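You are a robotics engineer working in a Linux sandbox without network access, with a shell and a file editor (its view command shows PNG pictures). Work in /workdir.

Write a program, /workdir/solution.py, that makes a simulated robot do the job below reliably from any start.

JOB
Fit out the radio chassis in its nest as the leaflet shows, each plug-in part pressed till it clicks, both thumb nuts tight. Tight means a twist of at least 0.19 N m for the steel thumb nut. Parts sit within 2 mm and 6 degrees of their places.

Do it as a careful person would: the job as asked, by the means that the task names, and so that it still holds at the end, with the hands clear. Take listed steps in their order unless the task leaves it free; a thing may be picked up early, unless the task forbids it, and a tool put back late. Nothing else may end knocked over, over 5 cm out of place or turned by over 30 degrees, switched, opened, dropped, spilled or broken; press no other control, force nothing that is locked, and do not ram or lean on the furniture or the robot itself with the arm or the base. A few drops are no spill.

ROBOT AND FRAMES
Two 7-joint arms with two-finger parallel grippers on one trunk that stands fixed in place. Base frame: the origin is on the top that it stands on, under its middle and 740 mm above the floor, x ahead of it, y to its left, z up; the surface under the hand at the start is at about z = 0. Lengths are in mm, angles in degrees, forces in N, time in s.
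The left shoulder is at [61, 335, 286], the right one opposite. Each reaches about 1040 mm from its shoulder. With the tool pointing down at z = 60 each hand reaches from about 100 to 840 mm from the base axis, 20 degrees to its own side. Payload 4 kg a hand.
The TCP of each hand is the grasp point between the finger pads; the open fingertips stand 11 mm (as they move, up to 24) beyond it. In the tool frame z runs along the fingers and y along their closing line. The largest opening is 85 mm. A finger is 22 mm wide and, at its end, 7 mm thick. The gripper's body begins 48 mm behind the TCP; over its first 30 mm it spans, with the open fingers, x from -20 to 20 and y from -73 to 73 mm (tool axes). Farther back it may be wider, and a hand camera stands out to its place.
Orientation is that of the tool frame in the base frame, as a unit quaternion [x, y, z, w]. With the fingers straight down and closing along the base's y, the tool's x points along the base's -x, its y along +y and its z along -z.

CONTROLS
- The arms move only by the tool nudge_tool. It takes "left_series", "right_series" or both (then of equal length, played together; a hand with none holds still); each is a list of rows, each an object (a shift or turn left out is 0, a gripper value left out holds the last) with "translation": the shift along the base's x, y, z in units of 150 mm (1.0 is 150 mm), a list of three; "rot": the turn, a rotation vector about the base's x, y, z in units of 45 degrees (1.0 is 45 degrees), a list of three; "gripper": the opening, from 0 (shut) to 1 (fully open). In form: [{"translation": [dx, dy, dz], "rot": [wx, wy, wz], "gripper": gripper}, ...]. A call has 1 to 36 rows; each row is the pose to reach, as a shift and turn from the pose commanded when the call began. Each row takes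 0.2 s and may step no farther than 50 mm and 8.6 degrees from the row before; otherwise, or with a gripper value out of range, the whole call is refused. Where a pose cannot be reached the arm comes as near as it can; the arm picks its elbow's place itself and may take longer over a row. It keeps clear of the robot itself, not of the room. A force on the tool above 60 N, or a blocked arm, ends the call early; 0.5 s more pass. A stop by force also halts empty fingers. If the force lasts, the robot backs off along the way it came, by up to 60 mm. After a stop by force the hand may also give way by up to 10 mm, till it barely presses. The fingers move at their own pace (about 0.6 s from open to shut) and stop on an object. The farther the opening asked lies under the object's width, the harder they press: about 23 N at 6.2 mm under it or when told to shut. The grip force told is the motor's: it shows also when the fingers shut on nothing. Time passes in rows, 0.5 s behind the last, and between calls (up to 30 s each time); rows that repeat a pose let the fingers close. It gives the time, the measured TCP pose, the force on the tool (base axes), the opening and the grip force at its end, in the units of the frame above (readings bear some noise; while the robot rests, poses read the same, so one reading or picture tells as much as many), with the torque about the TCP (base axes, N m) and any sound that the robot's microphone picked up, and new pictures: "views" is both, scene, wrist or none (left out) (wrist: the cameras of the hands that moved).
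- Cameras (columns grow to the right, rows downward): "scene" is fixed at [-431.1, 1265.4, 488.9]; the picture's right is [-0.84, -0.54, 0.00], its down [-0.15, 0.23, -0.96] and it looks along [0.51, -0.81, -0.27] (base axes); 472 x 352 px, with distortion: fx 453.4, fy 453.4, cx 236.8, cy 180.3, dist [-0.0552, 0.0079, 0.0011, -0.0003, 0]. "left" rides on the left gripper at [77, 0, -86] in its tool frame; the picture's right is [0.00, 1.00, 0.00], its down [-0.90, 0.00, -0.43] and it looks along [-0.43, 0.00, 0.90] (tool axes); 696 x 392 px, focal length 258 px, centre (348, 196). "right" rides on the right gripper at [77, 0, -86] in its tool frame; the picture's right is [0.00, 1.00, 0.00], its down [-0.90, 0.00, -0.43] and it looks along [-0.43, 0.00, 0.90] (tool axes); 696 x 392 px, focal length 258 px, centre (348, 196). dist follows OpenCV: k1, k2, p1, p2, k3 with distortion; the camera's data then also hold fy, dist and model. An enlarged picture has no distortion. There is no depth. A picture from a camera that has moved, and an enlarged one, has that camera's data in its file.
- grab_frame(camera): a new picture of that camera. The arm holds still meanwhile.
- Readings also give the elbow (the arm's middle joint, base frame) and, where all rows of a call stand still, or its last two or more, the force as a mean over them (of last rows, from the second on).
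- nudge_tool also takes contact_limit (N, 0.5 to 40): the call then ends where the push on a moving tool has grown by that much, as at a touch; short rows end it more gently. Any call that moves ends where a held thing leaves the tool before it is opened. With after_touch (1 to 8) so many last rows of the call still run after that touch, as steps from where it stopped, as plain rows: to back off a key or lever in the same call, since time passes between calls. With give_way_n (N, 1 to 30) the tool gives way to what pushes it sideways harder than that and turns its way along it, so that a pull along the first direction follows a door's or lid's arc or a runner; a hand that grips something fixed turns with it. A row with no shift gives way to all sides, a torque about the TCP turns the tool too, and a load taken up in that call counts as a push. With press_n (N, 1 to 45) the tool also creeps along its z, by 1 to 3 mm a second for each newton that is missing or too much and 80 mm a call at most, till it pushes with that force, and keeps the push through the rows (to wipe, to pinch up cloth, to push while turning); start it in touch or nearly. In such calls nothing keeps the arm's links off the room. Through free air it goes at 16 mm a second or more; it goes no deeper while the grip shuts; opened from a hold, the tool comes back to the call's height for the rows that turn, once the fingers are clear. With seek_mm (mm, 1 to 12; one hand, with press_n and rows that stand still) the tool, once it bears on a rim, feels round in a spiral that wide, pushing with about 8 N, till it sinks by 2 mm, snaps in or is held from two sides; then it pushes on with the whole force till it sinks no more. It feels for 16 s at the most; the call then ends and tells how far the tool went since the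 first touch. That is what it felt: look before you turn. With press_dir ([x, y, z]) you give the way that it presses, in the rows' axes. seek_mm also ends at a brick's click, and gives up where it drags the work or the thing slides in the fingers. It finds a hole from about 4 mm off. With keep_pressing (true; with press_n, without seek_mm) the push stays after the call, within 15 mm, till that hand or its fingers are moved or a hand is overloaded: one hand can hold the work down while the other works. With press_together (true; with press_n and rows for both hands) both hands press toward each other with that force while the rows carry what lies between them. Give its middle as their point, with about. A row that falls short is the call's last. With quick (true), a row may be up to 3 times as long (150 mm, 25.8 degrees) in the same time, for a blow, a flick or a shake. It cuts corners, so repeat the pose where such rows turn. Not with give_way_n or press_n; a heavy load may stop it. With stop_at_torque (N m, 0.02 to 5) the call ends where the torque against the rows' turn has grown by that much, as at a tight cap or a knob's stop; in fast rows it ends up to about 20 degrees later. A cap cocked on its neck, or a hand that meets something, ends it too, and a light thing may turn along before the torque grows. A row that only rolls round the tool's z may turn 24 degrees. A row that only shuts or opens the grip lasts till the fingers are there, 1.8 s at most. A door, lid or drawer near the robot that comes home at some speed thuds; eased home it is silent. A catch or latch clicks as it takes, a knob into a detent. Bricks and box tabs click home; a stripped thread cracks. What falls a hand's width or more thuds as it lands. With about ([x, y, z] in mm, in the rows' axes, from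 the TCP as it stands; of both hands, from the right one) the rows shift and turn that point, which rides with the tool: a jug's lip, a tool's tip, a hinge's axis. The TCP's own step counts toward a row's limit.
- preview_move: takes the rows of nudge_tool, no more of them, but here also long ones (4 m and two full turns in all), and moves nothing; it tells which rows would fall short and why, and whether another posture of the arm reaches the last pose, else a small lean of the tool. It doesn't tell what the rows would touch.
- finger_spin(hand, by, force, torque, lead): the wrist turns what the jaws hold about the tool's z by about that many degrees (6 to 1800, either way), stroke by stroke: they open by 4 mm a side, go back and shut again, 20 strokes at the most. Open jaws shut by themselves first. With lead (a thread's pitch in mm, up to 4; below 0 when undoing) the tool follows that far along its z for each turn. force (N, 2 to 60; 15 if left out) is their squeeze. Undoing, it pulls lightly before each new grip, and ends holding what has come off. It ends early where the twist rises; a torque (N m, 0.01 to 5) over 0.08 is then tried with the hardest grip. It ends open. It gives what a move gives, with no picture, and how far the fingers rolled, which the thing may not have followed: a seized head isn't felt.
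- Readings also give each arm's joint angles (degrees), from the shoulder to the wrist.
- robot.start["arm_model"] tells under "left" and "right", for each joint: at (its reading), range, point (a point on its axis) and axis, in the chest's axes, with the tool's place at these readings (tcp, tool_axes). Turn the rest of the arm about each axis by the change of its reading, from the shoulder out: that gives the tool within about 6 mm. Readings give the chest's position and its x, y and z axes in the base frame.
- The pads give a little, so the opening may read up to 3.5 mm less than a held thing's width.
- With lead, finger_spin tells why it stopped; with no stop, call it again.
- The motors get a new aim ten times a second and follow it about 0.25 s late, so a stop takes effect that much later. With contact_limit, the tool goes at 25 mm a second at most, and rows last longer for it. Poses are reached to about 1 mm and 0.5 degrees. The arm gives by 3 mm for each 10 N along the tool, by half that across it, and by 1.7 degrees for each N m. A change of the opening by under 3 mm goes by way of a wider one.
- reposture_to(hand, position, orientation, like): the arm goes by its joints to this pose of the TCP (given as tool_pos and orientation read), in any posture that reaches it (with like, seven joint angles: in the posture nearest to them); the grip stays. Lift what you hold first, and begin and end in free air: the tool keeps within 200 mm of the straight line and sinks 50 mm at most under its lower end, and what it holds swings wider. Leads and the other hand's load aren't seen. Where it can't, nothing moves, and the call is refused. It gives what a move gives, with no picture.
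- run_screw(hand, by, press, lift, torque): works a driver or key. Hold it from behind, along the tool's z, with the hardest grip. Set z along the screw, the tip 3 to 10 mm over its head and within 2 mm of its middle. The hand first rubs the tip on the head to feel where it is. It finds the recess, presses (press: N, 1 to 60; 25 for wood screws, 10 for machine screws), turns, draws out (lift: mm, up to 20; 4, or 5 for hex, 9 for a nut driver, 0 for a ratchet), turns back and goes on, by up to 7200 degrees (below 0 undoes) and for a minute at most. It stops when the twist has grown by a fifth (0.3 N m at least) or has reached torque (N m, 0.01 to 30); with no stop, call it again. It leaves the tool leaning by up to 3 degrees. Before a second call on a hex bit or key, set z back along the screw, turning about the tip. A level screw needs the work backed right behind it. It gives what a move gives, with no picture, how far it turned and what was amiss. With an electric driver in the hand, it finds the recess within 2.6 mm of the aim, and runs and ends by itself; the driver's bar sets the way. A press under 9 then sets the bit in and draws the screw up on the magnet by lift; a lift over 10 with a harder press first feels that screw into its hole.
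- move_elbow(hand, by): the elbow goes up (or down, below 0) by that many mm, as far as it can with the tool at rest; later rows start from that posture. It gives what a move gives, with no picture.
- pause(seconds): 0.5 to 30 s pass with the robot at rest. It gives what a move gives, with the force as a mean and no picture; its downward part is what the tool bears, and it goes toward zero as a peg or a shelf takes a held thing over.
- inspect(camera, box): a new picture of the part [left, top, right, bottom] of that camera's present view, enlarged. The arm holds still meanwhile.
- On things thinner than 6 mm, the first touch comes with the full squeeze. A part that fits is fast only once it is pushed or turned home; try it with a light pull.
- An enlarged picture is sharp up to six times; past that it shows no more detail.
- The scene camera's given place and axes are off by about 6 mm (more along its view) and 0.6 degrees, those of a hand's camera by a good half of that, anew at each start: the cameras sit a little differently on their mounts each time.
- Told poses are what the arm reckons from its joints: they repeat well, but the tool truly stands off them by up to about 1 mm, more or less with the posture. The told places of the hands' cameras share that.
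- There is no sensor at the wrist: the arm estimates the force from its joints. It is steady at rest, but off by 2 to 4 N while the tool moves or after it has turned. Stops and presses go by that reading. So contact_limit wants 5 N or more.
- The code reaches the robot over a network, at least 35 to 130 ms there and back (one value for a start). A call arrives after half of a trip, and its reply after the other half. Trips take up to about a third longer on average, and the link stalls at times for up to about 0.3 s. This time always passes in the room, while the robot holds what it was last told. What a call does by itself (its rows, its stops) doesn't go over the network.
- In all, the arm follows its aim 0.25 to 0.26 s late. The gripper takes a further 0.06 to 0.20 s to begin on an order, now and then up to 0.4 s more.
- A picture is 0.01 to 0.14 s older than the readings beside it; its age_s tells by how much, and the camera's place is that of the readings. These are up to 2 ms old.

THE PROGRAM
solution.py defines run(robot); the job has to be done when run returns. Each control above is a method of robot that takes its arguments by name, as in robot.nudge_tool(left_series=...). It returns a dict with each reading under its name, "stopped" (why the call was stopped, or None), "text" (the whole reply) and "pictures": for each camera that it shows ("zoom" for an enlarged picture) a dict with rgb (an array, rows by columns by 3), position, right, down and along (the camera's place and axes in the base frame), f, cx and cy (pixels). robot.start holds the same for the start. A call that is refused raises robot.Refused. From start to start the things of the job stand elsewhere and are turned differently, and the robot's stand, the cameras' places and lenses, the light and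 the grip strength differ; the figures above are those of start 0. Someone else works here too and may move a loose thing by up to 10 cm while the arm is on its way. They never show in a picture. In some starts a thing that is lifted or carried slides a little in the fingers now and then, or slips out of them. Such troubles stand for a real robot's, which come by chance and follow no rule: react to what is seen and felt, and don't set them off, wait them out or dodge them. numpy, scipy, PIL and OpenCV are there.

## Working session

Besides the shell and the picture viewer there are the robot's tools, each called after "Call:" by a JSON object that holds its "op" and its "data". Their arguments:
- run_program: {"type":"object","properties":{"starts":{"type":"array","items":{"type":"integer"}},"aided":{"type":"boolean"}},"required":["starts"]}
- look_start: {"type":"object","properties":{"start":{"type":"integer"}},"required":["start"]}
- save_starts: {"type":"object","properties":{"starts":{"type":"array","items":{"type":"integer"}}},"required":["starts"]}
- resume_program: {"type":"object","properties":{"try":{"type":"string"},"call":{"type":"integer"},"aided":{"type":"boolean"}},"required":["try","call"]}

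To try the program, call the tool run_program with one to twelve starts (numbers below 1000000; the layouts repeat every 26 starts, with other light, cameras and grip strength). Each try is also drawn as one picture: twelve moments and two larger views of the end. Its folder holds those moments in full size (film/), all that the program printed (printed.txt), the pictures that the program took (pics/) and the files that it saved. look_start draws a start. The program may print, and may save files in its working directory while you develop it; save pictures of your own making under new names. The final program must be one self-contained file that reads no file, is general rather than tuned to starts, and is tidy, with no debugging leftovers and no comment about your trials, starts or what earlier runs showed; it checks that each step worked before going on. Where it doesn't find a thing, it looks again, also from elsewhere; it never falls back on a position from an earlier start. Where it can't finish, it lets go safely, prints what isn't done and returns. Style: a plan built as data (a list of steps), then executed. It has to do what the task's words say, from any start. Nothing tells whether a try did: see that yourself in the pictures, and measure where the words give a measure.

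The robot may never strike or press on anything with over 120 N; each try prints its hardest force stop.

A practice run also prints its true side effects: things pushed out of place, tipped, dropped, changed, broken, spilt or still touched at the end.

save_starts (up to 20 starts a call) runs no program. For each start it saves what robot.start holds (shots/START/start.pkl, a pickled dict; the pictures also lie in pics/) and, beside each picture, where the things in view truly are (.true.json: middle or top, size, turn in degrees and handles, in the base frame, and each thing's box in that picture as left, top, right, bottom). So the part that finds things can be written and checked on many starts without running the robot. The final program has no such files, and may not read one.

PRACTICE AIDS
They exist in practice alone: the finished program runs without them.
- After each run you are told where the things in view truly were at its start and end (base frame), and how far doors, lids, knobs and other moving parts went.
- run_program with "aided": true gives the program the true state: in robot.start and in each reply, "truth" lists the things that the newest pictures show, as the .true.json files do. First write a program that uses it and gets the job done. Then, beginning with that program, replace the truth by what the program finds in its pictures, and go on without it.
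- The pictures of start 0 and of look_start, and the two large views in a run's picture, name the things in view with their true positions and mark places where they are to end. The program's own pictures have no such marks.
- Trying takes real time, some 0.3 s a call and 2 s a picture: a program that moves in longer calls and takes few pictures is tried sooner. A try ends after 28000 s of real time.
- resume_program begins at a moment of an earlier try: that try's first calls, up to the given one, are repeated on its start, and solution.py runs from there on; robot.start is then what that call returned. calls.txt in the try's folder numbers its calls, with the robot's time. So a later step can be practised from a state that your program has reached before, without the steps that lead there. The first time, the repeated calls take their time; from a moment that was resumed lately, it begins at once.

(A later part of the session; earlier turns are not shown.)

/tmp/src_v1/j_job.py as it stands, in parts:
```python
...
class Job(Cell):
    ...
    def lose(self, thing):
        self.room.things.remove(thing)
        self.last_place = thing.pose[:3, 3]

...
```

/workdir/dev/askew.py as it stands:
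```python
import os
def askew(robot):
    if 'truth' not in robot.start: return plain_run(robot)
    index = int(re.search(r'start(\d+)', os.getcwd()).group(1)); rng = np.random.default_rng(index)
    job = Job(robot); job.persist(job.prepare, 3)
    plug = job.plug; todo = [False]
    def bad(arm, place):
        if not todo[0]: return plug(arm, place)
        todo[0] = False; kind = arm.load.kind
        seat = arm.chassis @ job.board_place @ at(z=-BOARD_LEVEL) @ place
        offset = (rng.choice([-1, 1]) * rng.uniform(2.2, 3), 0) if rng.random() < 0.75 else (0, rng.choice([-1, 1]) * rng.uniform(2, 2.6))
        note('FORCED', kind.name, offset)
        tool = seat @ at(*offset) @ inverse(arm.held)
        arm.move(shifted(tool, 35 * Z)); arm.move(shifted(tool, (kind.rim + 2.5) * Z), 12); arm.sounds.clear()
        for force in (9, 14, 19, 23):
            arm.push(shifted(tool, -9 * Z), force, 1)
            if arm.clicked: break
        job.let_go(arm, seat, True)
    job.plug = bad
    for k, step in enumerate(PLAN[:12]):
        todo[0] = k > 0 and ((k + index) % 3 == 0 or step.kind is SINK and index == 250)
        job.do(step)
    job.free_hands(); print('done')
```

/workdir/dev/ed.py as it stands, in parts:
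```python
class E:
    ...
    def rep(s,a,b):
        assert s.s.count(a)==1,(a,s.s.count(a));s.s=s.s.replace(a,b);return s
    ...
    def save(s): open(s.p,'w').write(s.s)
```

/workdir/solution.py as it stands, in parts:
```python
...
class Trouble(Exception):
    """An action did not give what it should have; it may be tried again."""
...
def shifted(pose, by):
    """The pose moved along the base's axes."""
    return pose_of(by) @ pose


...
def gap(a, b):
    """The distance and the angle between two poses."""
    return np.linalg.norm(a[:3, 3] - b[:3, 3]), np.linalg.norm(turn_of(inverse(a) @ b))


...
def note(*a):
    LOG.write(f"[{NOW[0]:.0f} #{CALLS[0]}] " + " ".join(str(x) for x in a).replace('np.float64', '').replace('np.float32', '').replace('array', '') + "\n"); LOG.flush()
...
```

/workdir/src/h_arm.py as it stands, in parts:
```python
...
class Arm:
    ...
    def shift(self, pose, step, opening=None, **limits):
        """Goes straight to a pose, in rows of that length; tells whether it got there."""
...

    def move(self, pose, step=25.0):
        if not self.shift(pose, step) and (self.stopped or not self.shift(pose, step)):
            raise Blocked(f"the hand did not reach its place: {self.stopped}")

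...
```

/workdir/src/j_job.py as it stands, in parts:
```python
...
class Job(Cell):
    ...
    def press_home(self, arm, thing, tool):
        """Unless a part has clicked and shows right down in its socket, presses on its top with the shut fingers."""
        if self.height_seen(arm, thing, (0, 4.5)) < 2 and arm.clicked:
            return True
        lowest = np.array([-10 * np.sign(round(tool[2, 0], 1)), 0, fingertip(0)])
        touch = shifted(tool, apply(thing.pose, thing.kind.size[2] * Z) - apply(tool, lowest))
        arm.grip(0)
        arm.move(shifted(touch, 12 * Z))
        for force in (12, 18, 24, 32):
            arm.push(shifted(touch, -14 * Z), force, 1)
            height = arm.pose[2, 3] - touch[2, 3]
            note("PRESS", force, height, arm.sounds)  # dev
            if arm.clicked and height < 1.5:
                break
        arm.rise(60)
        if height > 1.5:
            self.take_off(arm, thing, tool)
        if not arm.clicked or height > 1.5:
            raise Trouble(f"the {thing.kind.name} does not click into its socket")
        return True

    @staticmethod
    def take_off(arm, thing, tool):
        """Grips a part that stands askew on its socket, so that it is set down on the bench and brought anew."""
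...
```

Call:
{"op": "run_program", "data": {"starts": [250,240,242,245,246,247], "aided": true}}

```text
start 250: the program ran to its end; ended at 539 s after 293 calls; force stops 0; side effects: none; picture: runs/048_start250/film.png
truly, at the start (base frame, mm): green main board middle [197.0, -16.0, 23.0], turned -115.0 degrees; white spacer middle [-2.0, -143.0, 16.0], turned 71.0 degrees; white spacer middle [-47.0, -135.0, 16.0], turned 4.0 degrees; hold-down bridge middle [350.0, -530.0, 8.0], turned -76.0 degrees; brown power connector middle [436.0, -72.0, 12.0], turned -34.0 degrees; grey speaker connector middle [54.0, 138.0, 12.0], turned -27.0 degrees; yellow phone connector middle [194.0, 162.0, 12.0], turned -176.0 degrees; silver tuner middle [591.0, -297.0, 15.0], turned 77.0 degrees; blue wireless module middle [630.0, -412.0, 15.0], turned -42.0 degrees; black heat sink middle [449.0, -346.0, 13.0], turned 169.0 degrees; gold shield can middle [276.0, -358.0, 8.0], turned -40.0 degrees; orange relay middle [380.0, -66.0, 11.0], turned 127.0 degrees; orange relay middle [715.0, -417.0, 11.0], turned -95.0 degrees; red blade fuse middle [223.0, -297.0, 10.0], turned -110.0 degrees; green blade fuse middle [537.0, -314.0, 10.0], turned 31.0 degrees; steel thumb nut middle [397.0, -425.0, 9.0], turned 100.0 degrees
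truly, at the end (base frame, mm): green main board middle [306.0, -176.0, 32.0], turned -45.0 degrees; white spacer middle [-2.0, -143.0, 16.0], turned 71.0 degrees; white spacer middle [-47.0, -135.0, 16.0], turned 4.0 degrees; hold-down bridge middle [350.0, -530.0, 8.0], turned -76.0 degrees; brown power connector middle [308.0, -108.0, 34.0], turned -45.0 degrees; grey speaker connector middle [342.0, -142.0, 34.0], turned -45.0 degrees; yellow phone connector middle [374.0, -173.0, 34.0], turned 135.0 degrees; silver tuner middle [282.0, -152.0, 37.0], turned 135.0 degrees; blue wireless module middle [332.0, -202.0, 37.0], turned -45.0 degrees; black heat sink middle [233.0, -170.0, 35.0], turned 135.0 degrees; gold shield can middle [263.0, -199.0, 30.0], turned -45.0 degrees; orange relay middle [284.0, -221.0, 34.0], turned 135.0 degrees; orange relay middle [301.0, -238.0, 33.0], turned -45.0 degrees; red blade fuse middle [314.0, -263.0, 31.0], turned -45.0 degrees; green blade fuse middle [332.0, -245.0, 31.0], turned 135.0 degrees; steel thumb nut middle [397.0, -425.0, 9.0], turned 100.0 degrees
done
robot time 538.6 real 629 cpu 51 MB 184

start 240: the program ran to its end; ended at 701 s after 341 calls; force stops 0; side effects: none; picture: runs/048_start240/film.png
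truly, at the start (base frame, mm): green main board middle [362.0, 646.0, 12.0], turned -129.0 degrees; white spacer middle [145.0, 242.0, 16.0], turned -143.0 degrees; white spacer middle [440.0, 471.0, 16.0], turned -136.0 degrees; hold-down bridge middle [211.0, -338.0, 8.0], turned -19.0 degrees; brown power connector middle [165.0, 587.0, 12.0], turned -142.0 degrees; grey speaker connector middle [428.0, 346.0, 12.0], turned 108.0 degrees; yellow phone connector middle [508.0, 423.0, 12.0], turned 81.0 degrees; silver tuner middle [325.0, -161.0, 15.0], turned -170.0 degrees; black heat sink middle [427.0, 100.0, 13.0], turned 113.0 degrees; gold shield can middle [446.0, 242.0, 8.0], turned -50.0 degrees; orange relay middle [238.0, -8.0, 11.0], turned -130.0 degrees; orange relay middle [390.0, -129.0, 11.0], turned -151.0 degrees; red blade fuse middle [334.0, 3.0, 10.0], turned 146.0 degrees; steel thumb nut middle [381.0, -50.0, 9.0], turned -121.0 degrees; leaflet middle [613.0, 169.0, 133.0], turned -95.0 degrees
truly, at the end (base frame, mm): green main board middle [292.0, 160.0, 32.0], turned -90.0 degrees; white spacer middle [145.0, 242.0, 16.0], turned -143.0 degrees; white spacer middle [440.0, 471.0, 16.0], turned -136.0 degrees; brown power connector middle [342.0, 206.0, 34.0], turned 90.0 degrees; grey speaker connector middle [342.0, 158.0, 34.0], turned 90.0 degrees; yellow phone connector middle [342.0, 114.0, 34.0], turned 90.0 degrees; silver tuner middle [292.0, 194.0, 37.0], turned -90.0 degrees; blue wireless module middle [292.0, 122.0, 37.0], turned 90.0 degrees; black heat sink middle [245.0, 215.0, 35.0], turned 90.0 degrees; gold shield can middle [245.0, 173.0, 30.0], turned -91.0 degrees; orange relay middle [245.0, 143.0, 33.0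], turned -90.0 degrees; orange relay middle [245.0, 119.0, 33.0], turned -90.0 degrees; red blade fuse middle [236.0, 92.0, 31.0], turned 90.0 degrees; green blade fuse middle [262.0, 92.0, 31.0], turned 90.0 degrees; steel thumb nut middle [381.0, -50.0, 9.0], turned -121.0 degrees; steel thumb nut middle [190.0, 20.0, 9.0], turned 168.0 degrees
done
robot time 701.1 real 782 cpu 60 MB 214

start 242: the program ran to its end; ended at 837 s after 408 calls; force stops 0; side effects: none; picture: runs/048_start242/film.png
truly, at the start (base frame, mm): green main board middle [201.0, 486.0, 19.0], turned 0.0 degrees; white spacer middle [409.0, 516.0, 16.0], turned 146.0 degrees; white spacer middle [415.0, 309.0, 16.0], turned 144.0 degrees; hold-down bridge middle [351.0, -171.0, 8.0], turned 99.0 degrees; brown power connector middle [218.0, 690.0, 12.0], turned -161.0 degrees; grey speaker connector middle [464.0, 305.0, 12.0], turned 33.0 degrees; yellow phone connector middle [473.0, 468.0, 12.0], turned -46.0 degrees; silver tuner middle [201.0, -280.0, 15.0], turned 84.0 degrees; blue wireless module middle [268.0, -347.0, 15.0], turned -176.0 degrees; black heat sink middle [432.0, -154.0, 13.0], turned 141.0 degrees; gold shield can middle [382.0, -32.0, 8.0], turned 125.0 degrees; orange relay middle [385.0, 12.0, 11.0], turned -130.0 degrees; orange relay middle [281.0, -183.0, 11.0], turned -109.0 degrees; red blade fuse middle [103.0, 14.0, 10.0], turned -92.0 degrees; green blade fuse middle [523.0, -234.0, 10.0], turned -160.0 degrees; steel thumb nut middle [139.0, -186.0, 9.0], turned -103.0 degrees
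truly, at the end (base frame, mm): green main board middle [292.0, 159.0, 32.0], turned -90.0 degrees; white spacer middle [409.0, 516.0, 16.0], turned 146.0 degrees; white spacer middle [415.0, 309.0, 16.0], turned 144.0 degrees; hold-down bridge middle [351.0, -171.0, 8.0], turned 99.0 degrees; brown power connector middle [342.0, 206.0, 34.0], turned 90.0 degrees; grey speaker connector middle [342.0, 158.0, 34.0], turned 90.0 degrees; yellow phone connector middle [342.0, 114.0, 34.0], turned -89.0 degrees; silver tuner middle [292.0, 193.0, 37.0], turned 90.0 degrees; blue wireless module middle [292.0, 122.0, 37.0], turned -90.0 degrees; black heat sink middle [245.0, 215.0, 35.0], turned -89.0 degrees; gold shield can middle [245.0, 173.0, 30.0], turned 91.0 degrees; orange relay middle [245.0, 143.0, 33.0], turned -89.0 degrees; orange relay middle [245.0, 119.0, 33.0], turned -89.0 degrees; red blade fuse middle [236.0, 92.0, 31.0], turned -90.0 degrees; green blade fuse middle [262.0, 92.0, 31.0], turned -90.0 degrees; steel thumb nut middle [139.0, -186.0, 9.0], turned -103.0 degrees
Trouble: the silver tuner does not click into its socket.
done
robot time 837.2 real 888 cpu 85 MB 220

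start 245: the program ran to its end; ended at 428 s after 260 calls; force stops 0; side effects: none; picture: runs/048_start245/film.png
truly, at the start (base frame, mm): green main board middle [162.0, 530.0, 12.0], turned -177.0 degrees; white spacer middle [524.0, 359.0, 16.0], turned 18.0 degrees; white spacer middle [357.0, 626.0, 16.0], turned -7.0 degrees; hold-down bridge middle [385.0, -37.0, 8.0], turned 17.0 degrees; brown power connector middle [539.0, 520.0, 12.0], turned -118.0 degrees; grey speaker connector middle [502.0, 400.0, 12.0], turned -49.0 degrees; yellow phone connector middle [295.0, 546.0, 12.0], turned -15.0 degrees; silver tuner middle [445.0, -99.0, 15.0], turned 3.0 degrees; blue wireless module middle [369.0, -152.0, 15.0], turned 171.0 degrees; black heat sink middle [556.0, -185.0, 13.0], turned -5.0 degrees; gold shield can middle [245.0, -143.0, 8.0], turned -58.0 degrees; orange relay middle [473.0, -212.0, 11.0], turned -154.0 degrees; red blade fuse middle [401.0, -266.0, 10.0], turned -8.0 degrees; green blade fuse middle [271.0, 9.0, 10.0], turned 58.0 degrees; steel thumb nut middle [310.0, -182.0, 9.0], turned -106.0 degrees; leaflet middle [622.0, 78.0, 133.0], turned -88.0 degrees
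truly, at the end (base frame, mm): green main board middle [292.0, 160.0, 32.0], turned -90.0 degrees; white spacer middle [524.0, 359.0, 16.0], turned 18.0 degrees; white spacer middle [357.0, 626.0, 16.0], turned -7.0 degrees; hold-down bridge middle [385.0, -37.0, 8.0], turned 17.0 degrees; brown power connector middle [342.0, 206.0, 34.0], turned -90.0 degrees; grey speaker connector middle [342.0, 158.0, 34.0], turned -90.0 degrees; yellow phone connector middle [342.0, 114.0, 34.0], turned -90.0 degrees; silver tuner middle [292.0, 194.0, 38.0], turned 90.0 degrees; blue wireless module middle [369.0, -152.0, 15.0], turned 171.0 degrees; black heat sink middle [556.0, -185.0, 13.0], turned -5.0 degrees; red blade fuse middle [401.0, -266.0, 10.0], turned -8.0 degrees; green blade fuse middle [271.0, 9.0, 10.0], turned 58.0 degrees; leaflet middle [622.0, 78.0, 133.0], turned -88.0 degrees
Trouble: the hand did not reach its place: None.
Trouble: the hand did not reach its place: None.
Trouble: the hand did not reach its place: None.
Trouble: the hand did not reach its place: None.
Trouble: the hand did not reach its place: None.
Trouble: the hand did not reach its place: None.
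CRASH Failure('the hand did not reach its place: None')
robot time 428.2 real 511 cpu 42 MB 184

start 246: the program ran to its end; ended at 1188 s after 553 calls; force stops 0; side effects: none; picture: runs/048_start246/film.png
truly, at the start (base frame, mm): green main board middle [234.0, 194.0, 24.0], turned 27.0 degrees; white spacer middle [-29.0, 369.0, 16.0], turned 60.0 degrees; white spacer middle [176.0, 399.0, 16.0], turned -84.0 degrees; hold-down bridge middle [365.0, -131.0, 8.0], turned 81.0 degrees; brown power connector middle [-66.0, 269.0, 12.0], turned 17.0 degrees; grey speaker connector middle [367.0, 175.0, 12.0], turned 109.0 degrees; yellow phone connector middle [338.0, 399.0, 12.0], turned 142.0 degrees; silver tuner middle [269.0, -214.0, 15.0], turned -136.0 degrees; blue wireless module middle [185.0, -285.0, 15.0], turned -106.0 degrees; black heat sink middle [370.0, -291.0, 13.0], turned -8.0 degrees; gold shield can middle [368.0, 42.0, 8.0], turned -143.0 degrees; orange relay middle [-63.0, -419.0, 11.0], turned 6.0 degrees; green blade fuse middle [248.0, -292.0, 10.0], turned 128.0 degrees; steel thumb nut middle [305.0, -134.0, 9.0], turned 77.0 degrees; steel thumb nut middle [209.0, -367.0, 9.0], turned 72.0 degrees; leaflet middle [514.0, 14.0, 133.0], turned -92.0 degrees
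truly, at the end (base frame, mm): green main board middle [192.0, -40.0, 32.0], turned -90.0 degrees; white spacer middle [-29.0, 369.0, 16.0], turned 60.0 degrees; white spacer middle [176.0, 399.0, 16.0], turned -84.0 degrees; hold-down bridge middle [365.0, -131.0, 8.0], turned 81.0 degrees; brown power connector middle [242.0, 6.0, 34.0], turned -90.0 degrees; grey speaker connector middle [242.0, -42.0, 34.0], turned 90.0 degrees; yellow phone connector middle [242.0, -86.0, 34.0], turned 89.0 degrees; silver tuner middle [192.0, -6.0, 37.0], turned -90.0 degrees; blue wireless module middle [192.0, -77.0, 37.0], turned -91.0 degrees; black heat sink middle [145.0, 17.0, 35.0], turned 90.0 degrees; gold shield can middle [145.0, -25.0, 30.0], turned -90.0 degrees; orange relay middle [145.0, -79.0, 33.0], turned 90.0 degrees; orange relay middle [145.0, -55.0, 33.0], turned 0.0 degrees; red blade fuse middle [136.0, -106.0, 31.0], turned -90.0 degrees; green blade fuse middle [162.0, -106.0, 31.0], turned 90.0 degrees; steel thumb nut middle [305.0, -134.0, 9.0], turned 77.0 degrees
Trouble: the orange relay does not click into its socket.
Trouble: the orange relay does not click into its socket.
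Trouble: the orange relay is not in its place.
done
robot time 1187.6 real 1250 cpu 136 MB 550

start 247: the program ran to its end; ended at 384 s after 220 calls; force stops 0; side effects: none; picture: runs/048_start247/film.png
truly, at the start (base frame, mm): green main board middle [358.0, 405.0, 23.0], turned -168.0 degrees; white spacer middle [435.0, 232.0, 16.0], turned 149.0 degrees; white spacer middle [177.0, 465.0, 16.0], turned 148.0 degrees; hold-down bridge middle [413.0, -105.0, 8.0], turned -77.0 degrees; brown power connector middle [198.0, 551.0, 12.0], turned -136.0 degrees; grey speaker connector middle [506.0, 494.0, 12.0], turned 160.0 degrees; yellow phone connector middle [247.0, 536.0, 12.0], turned 103.0 degrees; silver tuner middle [448.0, -305.0, 15.0], turned 59.0 degrees; blue wireless module middle [425.0, 44.0, 15.0], turned -139.0 degrees; black heat sink middle [331.0, -380.0, 13.0], turned 144.0 degrees; gold shield can middle [456.0, 173.0, 8.0], turned 95.0 degrees; orange relay middle [342.0, -146.0, 11.0], turned 131.0 degrees; orange relay middle [293.0, -131.0, 11.0], turned 121.0 degrees; green blade fuse middle [462.0, -12.0, 10.0], turned 89.0 degrees; steel thumb nut middle [205.0, -131.0, 9.0], turned 28.0 degrees; steel thumb nut middle [314.0, 10.0, 9.0], turned -43.0 degrees
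truly, at the end (base frame, mm): green main board middle [292.0, 160.0, 32.0], turned -90.0 degrees; white spacer middle [435.0, 232.0, 16.0], turned 149.0 degrees; white spacer middle [177.0, 465.0, 16.0], turned 148.0 degrees; hold-down bridge middle [413.0, -105.0, 8.0], turned -77.0 degrees; brown power connector middle [343.0, 206.0, 34.0], turned 90.0 degrees; grey speaker connector middle [319.0, 158.0, 34.0], turned 89.0 degrees; yellow phone connector middle [247.0, 536.0, 12.0], turned 103.0 degrees; silver tuner middle [448.0, -305.0, 15.0], turned 59.0 degrees; blue wireless module middle [425.0, 44.0, 15.0], turned -139.0 degrees; black heat sink middle [331.0, -380.0, 13.0], turned 144.0 degrees; gold shield can middle [456.0, 173.0, 8.0], turned 95.0 degrees; red blade fuse middle [160.0, -246.0, 10.0], turned 111.0 degrees; green blade fuse middle [462.0, -12.0, 10.0], turned 89.0 degrees; steel thumb nut middle [205.0, -131.0, 9.0], turned 28.0 degrees; leaflet middle [601.0, 121.0, 133.0], turned -89.0 degrees
Trouble: the green main board has been moved.
Trouble: the grey speaker connector does not click into its socket.
Trouble: the grey speaker connector does not click into its socket.
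Trouble: the grey speaker connector does not click into its socket.
Trouble: the grey speaker connector does not click into its socket.
Trouble: the grey speaker connector does not click into its socket.
Trouble: the grey speaker connector does not click into its socket.
CRASH Failure('the grey speaker connector does not click into its socket')
robot time 383.9 real 451 cpu 47 MB 190
```

```bash
cd /workdir && for s in 245 247 246 242; do echo == $s; grep -E "FORCED|PRESS|TROUBLE|seated [a-z]|set down|ASTRAY|examine|STEP" runs/048_start$s/log.txt | cut -c1-150 | tail -42; done
```

```text
== 245
[117 #64] STEP board onto the studs, red ring over the red pin left pitch 16 16 cost 32 final True [163.21 530.5    1.26] [0. 0. 1.]
[192 #97] STEP brown power connector into its socket left pitch 0 0 cost 3 final True [539.83 519.45   0.  ] [0. 0. 1.]
[212 #106] FORCED brown power connector ((-2.2914114870176), 0)
[226 #115] seated brown power connector 4.27888245831215 0.8816001026573563 []
[232 #118] PRESS 12 6.174494820474067 []
[235 #119] PRESS 18 5.974494820474064 []
[238 #120] PRESS 24 5.774494820474061 []
[242 #121] PRESS 32 0.07449482047405809 ['snap']
[243 #122] STEP grey speaker connector into its socket left pitch 0 0 cost 2 final True [503.07 399.77   0.  ] [0. 0. 1.]
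[272 #140] seated grey speaker connector -0.07208517556422578 0.8973632063944252 ['snap']
[272 #140] STEP yellow phone connector into its socket left pitch 0 0 cost 3 final True [296.19 545.56   0.  ] [0. 0. 1.]
[304 #158] seated yellow phone connector -0.17744394530985375 0.9815017314286704 ['snap']
[304 #158] STEP silver tuner into its socket right pitch 0 0 cost 4 final True [443.57 -98.4    0.  ] [0. 0. 1.]
[329 #167] FORCED silver tuner ((-2.5878757431191244), 0)
[351 #181] seated silver tuner 1.1866382670725812 0.890030359439801 []
[357 #186] TROUBLE the hand did not reach its place: None 
[364 #194] seated silver tuner 1.3269295645256314 0.892483804539504 []
[370 #199] TROUBLE the hand did not reach its place: None 
[377 #207] seated silver tuner 1.3310383692572145 0.8863743265673325 []
[383 #212] TROUBLE the hand did not reach its place: None 
[390 #220] seated silver tuner 1.4729828261716413 0.8905371829800386 []
[395 #225] TROUBLE the hand did not reach its place: None 
[403 #233] seated silver tuner 1.4805994553244446 0.8786351284293368 []
[408 #238] TROUBLE the hand did not reach its place: None 
[415 #246] seated silver tuner 1.6470226629390368 0.8935487626281803 []
[421 #251] TROUBLE the hand did not reach its place: None 
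== 247
[152 #80] examine green main board 0 views 1.0 (([0., 0., 1.]), ([413.37, 391.62,  19.32])) was [0. 0. 1.] [413.37 391.62  19.32]
[152 #80] STEP board onto the studs, red ring over the red pin left pitch 4 0 cost 4 final True [412.46 391.63   7.35] [0. 0. 1.]
[216 #110] STEP brown power connector into its socket left pitch 0 0 cost 10 final True [199.55 552.08   0.  ] [0. 0. 1.]
[254 #129] seated brown power connector 0.1341965812660426 0.9940412150476797 ['snap']
[254 #129] STEP grey speaker connector into its socket left pitch 0 0 cost 2 final True [507.84 495.37   0.  ] [0. 0. 1.]
[269 #137] FORCED grey speaker connector (0, (-2.359482220576952))
[283 #146] seated grey speaker connector 3.763126271845927 0.5561499823195883 []
[292 #149] PRESS 12 -14.685268868102966 []
[293 #150] PRESS 18 -14.48526886810297 []
[294 #151] PRESS 24 -14.585268868102972 []
[295 #152] PRESS 32 -14.585268868102972 []
[296 #153] TROUBLE the grey speaker connector does not click into its socket 
[300 #158] seated grey speaker connector 4.310612661756533 0.5203351530143964 []
[309 #161] PRESS 12 -14.640909015531548 []
[310 #162] PRESS 18 -14.440909015531552 []
[311 #163] PRESS 24 -14.540909015531554 []
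[312 #164] PRESS 32 -14.540909015531554 []
[313 #165] TROUBLE the grey speaker connector does not click into its socket 
[317 #170] seated grey speaker connector 4.34620446352006 0.466409132993193 []
[326 #173] PRESS 12 -14.1686244903211 []
[326 #174] PRESS 18 -14.068624490321099 []
[327 #175] PRESS 24 -14.068624490321099 []
[328 #176] PRESS 32 -14.068624490321099 []
[330 #177] TROUBLE the grey speaker connector does not click into its socket 
[334 #182] seated grey speaker connector 4.071423785210989 0.5024604747230661 []
[342 #185] PRESS 12 -14.406790097880652 []
[343 #186] PRESS 18 -14.30679009788065 []
[344 #187] PRESS 24 -14.30679009788065 []
[345 #188] PRESS 32 -14.30679009788065 []
[346 #189] TROUBLE the grey speaker connector does not click into its socket 
[350 #194] seated grey speaker connector 4.114476295998177 0.5572692890420431 []
[359 #197] PRESS 12 -14.364660325817795 []
[360 #198] PRESS 18 -14.264660325817793 []
[361 #199] PRESS 24 -14.264660325817793 []
[362 #200] PRESS 32 -14.264660325817793 []
[363 #201] TROUBLE the grey speaker connector does not click into its socket 
[367 #206] seated grey speaker connector 4.468944229056483 0.4405746104945666 []
[376 #209] PRESS 12 -14.186944353531452 []
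[377 #210] PRESS 18 -14.086944353531457 []
[378 #211] PRESS 24 -14.086944353531457 []
[379 #212] PRESS 32 -14.086944353531457 []
[380 #213] TROUBLE the grey speaker connector does not click into its socket 
== 246
[400 #189] STEP silver tuner into its socket left pitch 0 0 cost 2 final True [ 267.72 -215.45    0.  ] [0. 0. 1.]
[425 #205] seated silver tuner -0.3537473224703298 0.9265623073876589 ['snap']
[425 #205] STEP blue wireless module into its socket left pitch 8 8 cost 11 final True [ 184.38 -286.08    0.  ] [0. 0. 1.]
[459 #222] seated blue wireless module -0.31969365346824574 0.9409728442386971 ['snap']
[459 #222] STEP gold shield can into its socket right pitch 0 0 cost 7 final True [367.34  42.87   0.  ] [0. 0. 1.]
[483 #233] FORCED gold shield can ((-2.8149517950751974), 0)
[491 #239] seated gold shield can 0.4769179574110396 0.9340050147333228 ['snap']
[491 #239] STEP black heat sink into its socket right pitch 0 0 cost 7 final True [ 369.17 -292.16    0.  ] [0. 0. 1.]
[519 #255] seated black heat sink -0.2842353758325089 0.6692474792926618 ['snap']
[519 #255] STEP orange relay into its socket right pitch 8 8 cost 15 final True [ 257.15 -461.02    0.  ] [0. 0. 1.]
[552 #272] seated orange relay -0.04335223080138917 0.9834566879215648 ['snap']
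[552 #272] STEP orange relay into its socket left pitch 8 8 cost 22 final True [ -63.54 -419.93    0.  ] [0. 0. 1.]
[601 #289] FORCED orange relay ((-2.975118368720824), 0)
[617 #298] seated orange relay 0.3174323595517734 0.3970996035174025 []
[624 #301] PRESS 12 0.2208031048120489 []
[627 #302] PRESS 18 0.2208031048120489 []
[631 #303] PRESS 24 0.7208031048120489 []
[636 #305] PRESS 32 -0.6791968951879568 []
[637 #306] TROUBLE the orange relay does not click into its socket 
[641 #311] seated orange relay -0.8191017143665071 0.3962027574865595 []
[648 #314] PRESS 12 0.387100090970776 []
[650 #315] PRESS 18 0.2871000909707675 []
[654 #316] PRESS 24 0.387100090970776 []
[659 #318] PRESS 32 -0.9128999090292353 []
[660 #319] TROUBLE the orange relay does not click into its socket 
[664 #324] seated orange relay 4.451140037070001 0.29173128631909534 []
[664 #324] TROUBLE the orange relay is not in its place 
[878 #428] ASTRAY orange relay [155.64 -79.9   37.5 ] 0.5805305056769816 (([147.17, -80.99,  33.27]), ([0., 1., 0.]), (61.86937836609429))
[878 #428] STEP orange relay into its socket left pitch 32 15 cost 46 final False [137.46 -80.93  28.08] [0. 1. 0.]
[926 #443] set down -0.10639946000719291
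[963 #458] examine orange relay 4 views 0.6089697939289288 (([0., 1., 0.]), ([ 196.17, -184.48,    7.5 ])) was [0. 1. 0.] [ 196.11 -184.18    7.5 ]
[963 #458] examine astray 0.6451528362761835 [ 196.17 -184.48    7.42] 89.67571859728302
[963 #458] STEP orange relay into its socket left pitch 45 45 cost 15 final False [ 185.18 -184.37    7.5 ] [0. 1. 0.]
[1007 #473] set down 0.33985745279569457
[1043 #489] examine orange relay 4 views 0.6926905639681069 (([0., 0., 1.]), ([336.98,  -6.62,  11.  ])) was [0. 0. 1.] [337.6   -5.35  11.  ]
[1043 #489] examine astray 0.8211630422904586 [336.97  -6.57  10.48] 0.4336588846426414
[1043 #489] STEP orange relay into its socket left pitch 0 0 cost 2 final True [336.98  -6.62   0.  ] [0. 0. 1.]
[1090 #508] seated orange relay 0.05507526455981093 0.9983946741808731 ['snap']
[1090 #508] STEP green blade fuse into its socket left pitch 0 0 cost 4 final True [ 247.25 -293.6     0.  ] [0. 0. 1.]
[1122 #527] seated green blade fuse -0.11407256926480258 0.8690245012939484 ['snap']
[1122 #527] STEP red blade fuse into its socket right pitch 8 8 cost 33 final True [ 221.69 -508.76    0.  ] [0. 0. 1.]
[1183 #548] seated red blade fuse 0.0015605509440952403 0.8739572049983249 ['snap']
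== 242
[132 #70] STEP board onto the studs, red ring over the red pin left pitch 10 8 cost 12 final True [202.56 486.01   8.88] [0. 0. 1.]
[227 #112] examine brown power connector 4 views 0.6368441381783692 (([0., 0., 1.]), ([217.68, 690.5 ,  12.  ])) was [0. 0. 1.] [219.93 691.32  12.  ]
[227 #112] STEP brown power connector into its socket left pitch 0 0 cost 4 final True [217.68 690.5    0.  ] [0. 0. 1.]
[250 #121] FORCED brown power connector ((-2.5348518493285024), 0)
[263 #129] seated brown power connector 1.0422880580656013 0.8995718147556744 ['snap']
[301 #143] examine grey speaker connector 4 views 0.5388796117215565 (([0., 0., 1.]), ([464.52, 305.51,  12.  ])) was [0. 0. 1.] [461.57 304.12  12.  
[301 #143] STEP grey speaker connector into its socket left pitch 0 0 cost 2 final True [464.52 305.51   0.  ] [0. 0. 1.]
[333 #161] seated grey speaker connector -0.2437436513215836 0.9813279189006783 ['snap']
[333 #161] STEP yellow phone connector into its socket left pitch 0 0 cost 5 final True [473.66 468.3    0.  ] [0. 0. 1.]
[369 #179] seated yellow phone connector 0.28513994492703176 0.9784700654170325 ['snap']
[369 #179] STEP silver tuner into its socket left pitch 0 0 cost 9 final True [ 201.35 -280.07    0.  ] [0. 0. 1.]
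[395 #190] FORCED silver tuner ((2.7624245650140162), 0)
[409 #199] seated silver tuner 4.89347165017055 0.6474657722491689 []
[415 #202] PRESS 12 5.817339069992187 []
[417 #203] PRESS 18 5.817339069992187 []
[420 #204] PRESS 24 5.717339069992178 []
[423 #205] PRESS 32 5.717339069992178 []
[431 #210] TROUBLE the silver tuner does not click into its socket 
[447 #219] set down 1.9402989326593882
[482 #233] examine silver tuner 4 views 0.6036913725693114 (([0., 0., 1.]), ([287.62, -19.14,  15.  ])) was [0. 0. 1.] [285.97 -19.02  15.  ]
[482 #233] examine astray 0.7690806553840177 [287.7  -19.12  14.49] 0.16988975532192868
[482 #233] STEP silver tuner into its socket right pitch 0 0 cost 3 final True [287.62 -19.14   0.  ] [0. 0. 1.]
[536 #251] seated silver tuner -0.8758273345773304 0.8589251927353431 ['snap']
[536 #251] STEP blue wireless module into its socket left pitch 0 0 cost 9 final True [ 267.4  -347.44    0.  ] [0. 0. 1.]
[574 #270] seated blue wireless module -0.1410241572597073 0.9166333100495556 ['snap']
[574 #270] STEP gold shield can into its socket right pitch 0 0 cost 3 final True [380.09 -32.58   0.  ] [0. 0. 1.]
[606 #287] seated gold shield can 0.07662771552443459 0.9320037912281396 ['snap']
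[635 #299] examine black heat sink 4 views 0.5605993950166549 (([0., 0., 1.]), ([ 431.57, -154.23,   13.  ])) was [0. 0. 1.] [ 431.3  -154.02   13.  ]
[635 #299] STEP black heat sink into its socket right pitch 0 0 cost 3 final True [ 431.57 -154.23    0.  ] [0. 0. 1.]
[655 #307] FORCED black heat sink ((-2.7100221061964938), 0)
[669 #315] seated black heat sink -0.779570704400701 0.6399485008515877 ['snap']
[669 #315] STEP orange relay into its socket right pitch 0 0 cost 1 final True [383.63  11.43   0.  ] [0. 0. 1.]
[697 #332] seated orange relay 0.20791247067197816 0.9881123577843066 ['snap']
[697 #332] STEP orange relay into its socket left pitch 0 0 cost 6 final True [ 280.52 -183.36    0.  ] [0. 0. 1.]
[734 #352] seated orange relay 0.034455783578142274 0.9804564890708636 ['snap']
[734 #352] STEP green blade fuse into its socket right pitch 0 0 cost 4 final True [ 521.53 -233.98    0.  ] [0. 0. 1.]
[755 #362] FORCED green blade fuse ((-2.861496397287313), 0)
[770 #371] seated green blade fuse 0.021159976844195683 0.8272383720882672 ['snap']
[770 #371] STEP red blade fuse into its socket right pitch 20 20 cost 34 final False [101.51  12.34   0.  ] [0. 0. 1.]
[798 #384] set down -0.1235793657151163
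[801 #386] STEP red blade fuse into its socket right pitch 0 0 cost 3 final True [164.46 159.96   0.  ] [0. 0. 1.]
[833 #403] seated red blade fuse -0.739409979737804 0.8896738837403262 ['snap']
```

```bash
cd /workdir && sed -n '/#160\]/,/#194\]/p' runs/048_start245/log.txt | cut -c1-420; grep -h "FORCED\|PRESS\|seated [a-z]" runs/048_start2{40,50}/log.txt | cut -c1-120
```

```text
[313 #160]       r nudge [0 0 0] g=25 lim=None -> [444.4, -98.4, 114.6] w 25.3 F [-0.5, -4.9, 3.3] 
[313 #161] hover silver tuner 0.8109737008564086 1.0 [ 1.47 -0.79  0.  ] 0.1466536650132589
[313 #161]    kept 033_hover
[315 #162]       r nudge [  1.48  -0.71 -52.98] g=-1 lim=None -> [445.5, -99.2, 61.5] w 25.3 F [0.0, -5.8, 2.4] 
[317 #163]       r nudge [  0.   0. -22.] g=-1 lim=7 -> [445.7, -99.4, 39.8] w 25.3 F [-0.6, 0.3, 0.9] 
[319 #164]       r nudge [0 0 0] g=0 lim=None -> [445.8, -99.4, 39.9] w 13.2 F [-0.3, 0.2, 0.9] 
[320 #165]       r nudge [ 0.  0. 95.] g=-1 lim=None -> [445.9, -99.4, 135.3] w 13.2 F [0.3, -0.5, -0.7] 
[325 #166]       l repos [ -45   24    0   59    0   97 -100] -> [399.1, 670.3, 400.0] w 20.0 F [-1.0, -3.4, -0.4] [-44  23   2  60  -1  97 -99] 
[329 #167]       r repos [66 44  0 73  0 63 24] -> [293.1, 193.5, 134.6] w 12.8 F [-0.7, 2.1, 0.4] [65 44 -2 73  1 63 23] 
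[329 #167] FORCED silver tuner ((-2.5878757431191244), 0)
[330 #168]       r nudge [ -1.8   -2.17 -38.44] g=-1 lim=None -> [291.6, 191.5, 96.5] w 12.8 F [-1.9, 3.8, -1.4] 
[331 #169]       r nudge [  0.    0.  -25.5] g=-1 lim=None -> [291.9, 190.7, 71.4] w 12.8 F [-0.9, 1.7, 0.0] 
[333 #170]       r nudge [  0.    0.  -18.5] g=-1 lim=9 -> [291.7, 190.7, 71.3] w 12.8 F [-0.9, 0.1, 1.0] stopped in row 7 (right hand): the force on the tool changed by as much as was asked; the commanded pose now lies on the row's line, as far along as t
[337 #171]       r nudge [  0.    0.  -18.8] g=-1 lim=14 -> [292.2, 195.2, 65.5] w 12.8 F [1.0, 0.1, 1.5] stopped in row 18 (right hand): the force on the tool changed by as much as was asked; the commanded pose now lies on the row's line, as far along as 
[340 #172]       r nudge [  0.   0. -13.] g=-1 lim=19 -> [292.1, 197.0, 65.2] w 12.8 F [1.0, -0.4, 0.8] stopped in row 14 (right hand): the force on the tool changed by as much as was asked; the commanded pose now lies on the row's line, as far along as 
[344 #173]       r nudge [  0.    0.  -12.7] g=-1 lim=23 -> [292.3, 197.2, 64.6] w 12.8 F [-2.1, -8.2, 18.6] 
[346 #175]       r nudge [ 0.   0.  10.8] g=19 lim=None -> [292.8, 196.7, 62.8] w 18.7 F [0.5, -0.2, 0.0] 
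[348 #177]       r nudge [ 0.   0.  73.4] g=-1 lim=None -> [292.4, 196.2, 136.3] w 18.7 F [-1.9, 0.6, 0.1] 
[350 #179]       r nudge [0. 0. 0.] g=-1 lim=None -> [292.4, 196.2, 136.2] w 18.7 F [-1.7, 0.5, 0.0] 
[351 #181] seated silver tuner 1.1866382670725812 0.890030359439801 []
[351 #181]    kept 034_seated
[353 #182]       r nudge [0 0 0] g=0 lim=None -> [292.4, 196.2, 136.2] w 0.0 F [-1.5, 0.3, 0.0] 
[354 #183]       r nudge [ -0.08   2.56 -49.5 ] g=-1 lim=None -> [292.1, 199.6, 86.6] w 0.0 F [-0.6, 1.6, -0.5] 
[356 #185]       r nudge [0. 0. 0.] g=-1 lim=None -> [292.1, 199.7, 86.8] w 0.0 F [-0.7, 1.5, -1.0] 
[357 #186] TROUBLE the hand did not reach its place: None 
[359 #188]       l nudge [0. 0. 3.] g=-1 lim=None -> [399.2, 669.8, 402.4] w 20.0 F [-1.0, -2.0, -2.7] 
[361 #190]       r nudge [ 0.    0.   48.12] g=-1 lim=None -> [292.3, 199.4, 135.4] w 0.0 F [0.0, -0.8, -1.1] 
[364 #192]       r nudge [0. 0. 0.] g=-1 lim=None -> [292.3, 199.3, 135.4] w 0.0 F [-0.3, -0.6, -0.9] 
[364 #194] seated silver tuner 1.3269295645256314 0.892483804539504 []
[237 #113] seated brown power connector -0.21677078778328251 0.9878358097204339 ['snap']
[304 #143] seated grey speaker connector -0.595698205810173 0.8863652175315936 ['snap']
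[322 #151] FORCED yellow phone connector ((-2.3914708783021945), 0)
[337 #160] seated yellow phone connector 4.577275236728383 0.5191779206931083 []
[343 #163] PRESS 12 6.718526189399 []
[347 #164] PRESS 18 0.9185261893989889 ['snap']
[415 #197] seated silver tuner -0.7650513078208974 0.9015228254539628 ['snap']
[454 #216] seated blue wireless module 0.315240828075563 0.9572054980362263 ['snap']
[477 #225] FORCED gold shield can ((-2.616215476833877), 0)
[485 #231] seated gold shield can 0.4634923587911004 0.9885244131454132 ['snap']
[560 #262] seated black heat sink -0.8713912856918071 0.7637345439625189 ['snap']
[588 #279] seated orange relay -0.26466479068326976 0.9982534592209121 ['snap']
[603 #287] FORCED orange relay ((-2.775163570911649), 0)
[622 #297] seated orange relay 0.13984323613264138 0.9946059199883748 ['snap']
[658 #316] seated green blade fuse 0.02058242370874197 0.931252027875451 ['snap']
[697 #335] seated red blade fuse -0.18541331611355005 0.9080875654528906 ['snap']
[217 #114] seated brown power connector -0.31228805826134476 0.9584486853813611 ['snap']
[240 #124] FORCED grey speaker connector ((2.260688055331993), 0)
[253 #132] seated grey speaker connector 1.2539054084237442 0.9123967942814047 ['snap']
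[282 #150] seated yellow phone connector -0.27920846073720185 0.9202382140271612 ['snap']
[306 #166] seated silver tuner -0.2789308353615141 0.9549926034545572 ['snap']
[322 #174] FORCED blue wireless module ((2.2185206257186856), 0)
[332 #181] seated blue wireless module 1.1850941746776442 0.9269456249937659 ['snap']
[367 #200] seated gold shield can -0.17904182630132226 0.8678207780755159 ['snap']
[391 #210] FORCED black heat sink (0, (2.320468235691899))
[403 #218] seated black heat sink -0.34319994249001695 0.7378869668875676 ['snap']
[423 #228] FORCED orange relay (0, (-2.0492445158210857))
[434 #235] seated orange relay 1.1419197478040708 0.982772132503675 ['snap']
[467 #254] seated orange relay 0.3578053677698563 0.9989144859134705 ['snap']
[498 #271] seated green blade fuse -1.5705565890656885 0.9254330176833789 ['snap']
[523 #282] FORCED red blade fuse ((-2.3157249255044223), 0)
[535 #289] seated red blade fuse -0.1146233754611572 0.7851290871615542 ['snap']
```

```bash
cd /workdir && python3 - <<'E'
import sys; sys.path.insert(0,'dev')
from ed import E
E('src/j_job.py').rep("""        if height > 1.5:
            self.take_off(arm, thing, tool)
        if not arm.clicked or height > 1.5:
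            raise Trouble(f"the {thing.kind.name} does not click into its socket")
        return True
""","""        if arm.clicked and -4 < height < 1.5:
            return True
        if height >= 1.5:
            self.take_off(arm, thing, tool)
        else:
            self.lose(thing)
        raise Trouble(f"the {thing.kind.name} does not click into its socket")
""").rep("arm.move(shifted(tool, (kind.rim + 2.5) * Z), 12)","arm.move(shifted(tool, (kind.rim + 2.5) * Z), 12, slack=1)").save()
E('src/h_arm.py').rep("""    def move(self, pose, step=25.0):
        if not self.shift(pose, step) and (self.stopped or not self.shift(pose, step)):
            raise""","""    def move(self, pose, step=25.0, slack=2.5):
        \"\"\"Goes to a pose through free air, and makes up for it if the tool then stands off by more than the slack.\"\"\"
        there = self.shift(pose, step) or not self.stopped and self.shift(pose, step)
        if not self.stopped and gap(self.pose, pose)[0] > slack:
            note("MAKE UP", (pose - self.pose)[:3, 3])  # dev
            self.aim = self.reading
            there = self.shift(pose, step, contact_limit=15)
            note("MADE UP", (pose - self.pose)[:3, 3])  # dev
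        if not there:
            raise""").save()
E
./build.sh final && awk 'length>120' solution.py | wc -l && python3 -c "import solution" && cp solution.py /tmp/final_v4.py
sed -i 's/enumerate(PLAN\[:12\])/enumerate(PLAN[:5])/; s/todo\[0\] = k > 0 and .*/todo[0] = k > 0 and (k + index) % 3 == 0 or k == 4 and index != 247/; s/rng.uniform(2.2, 3)/rng.uniform(2.2, 3) * (1 if index in (245, 247) else 1.2)/' dev/askew.py && ./build.sh askew dev/askew.py
```

```text
0
```

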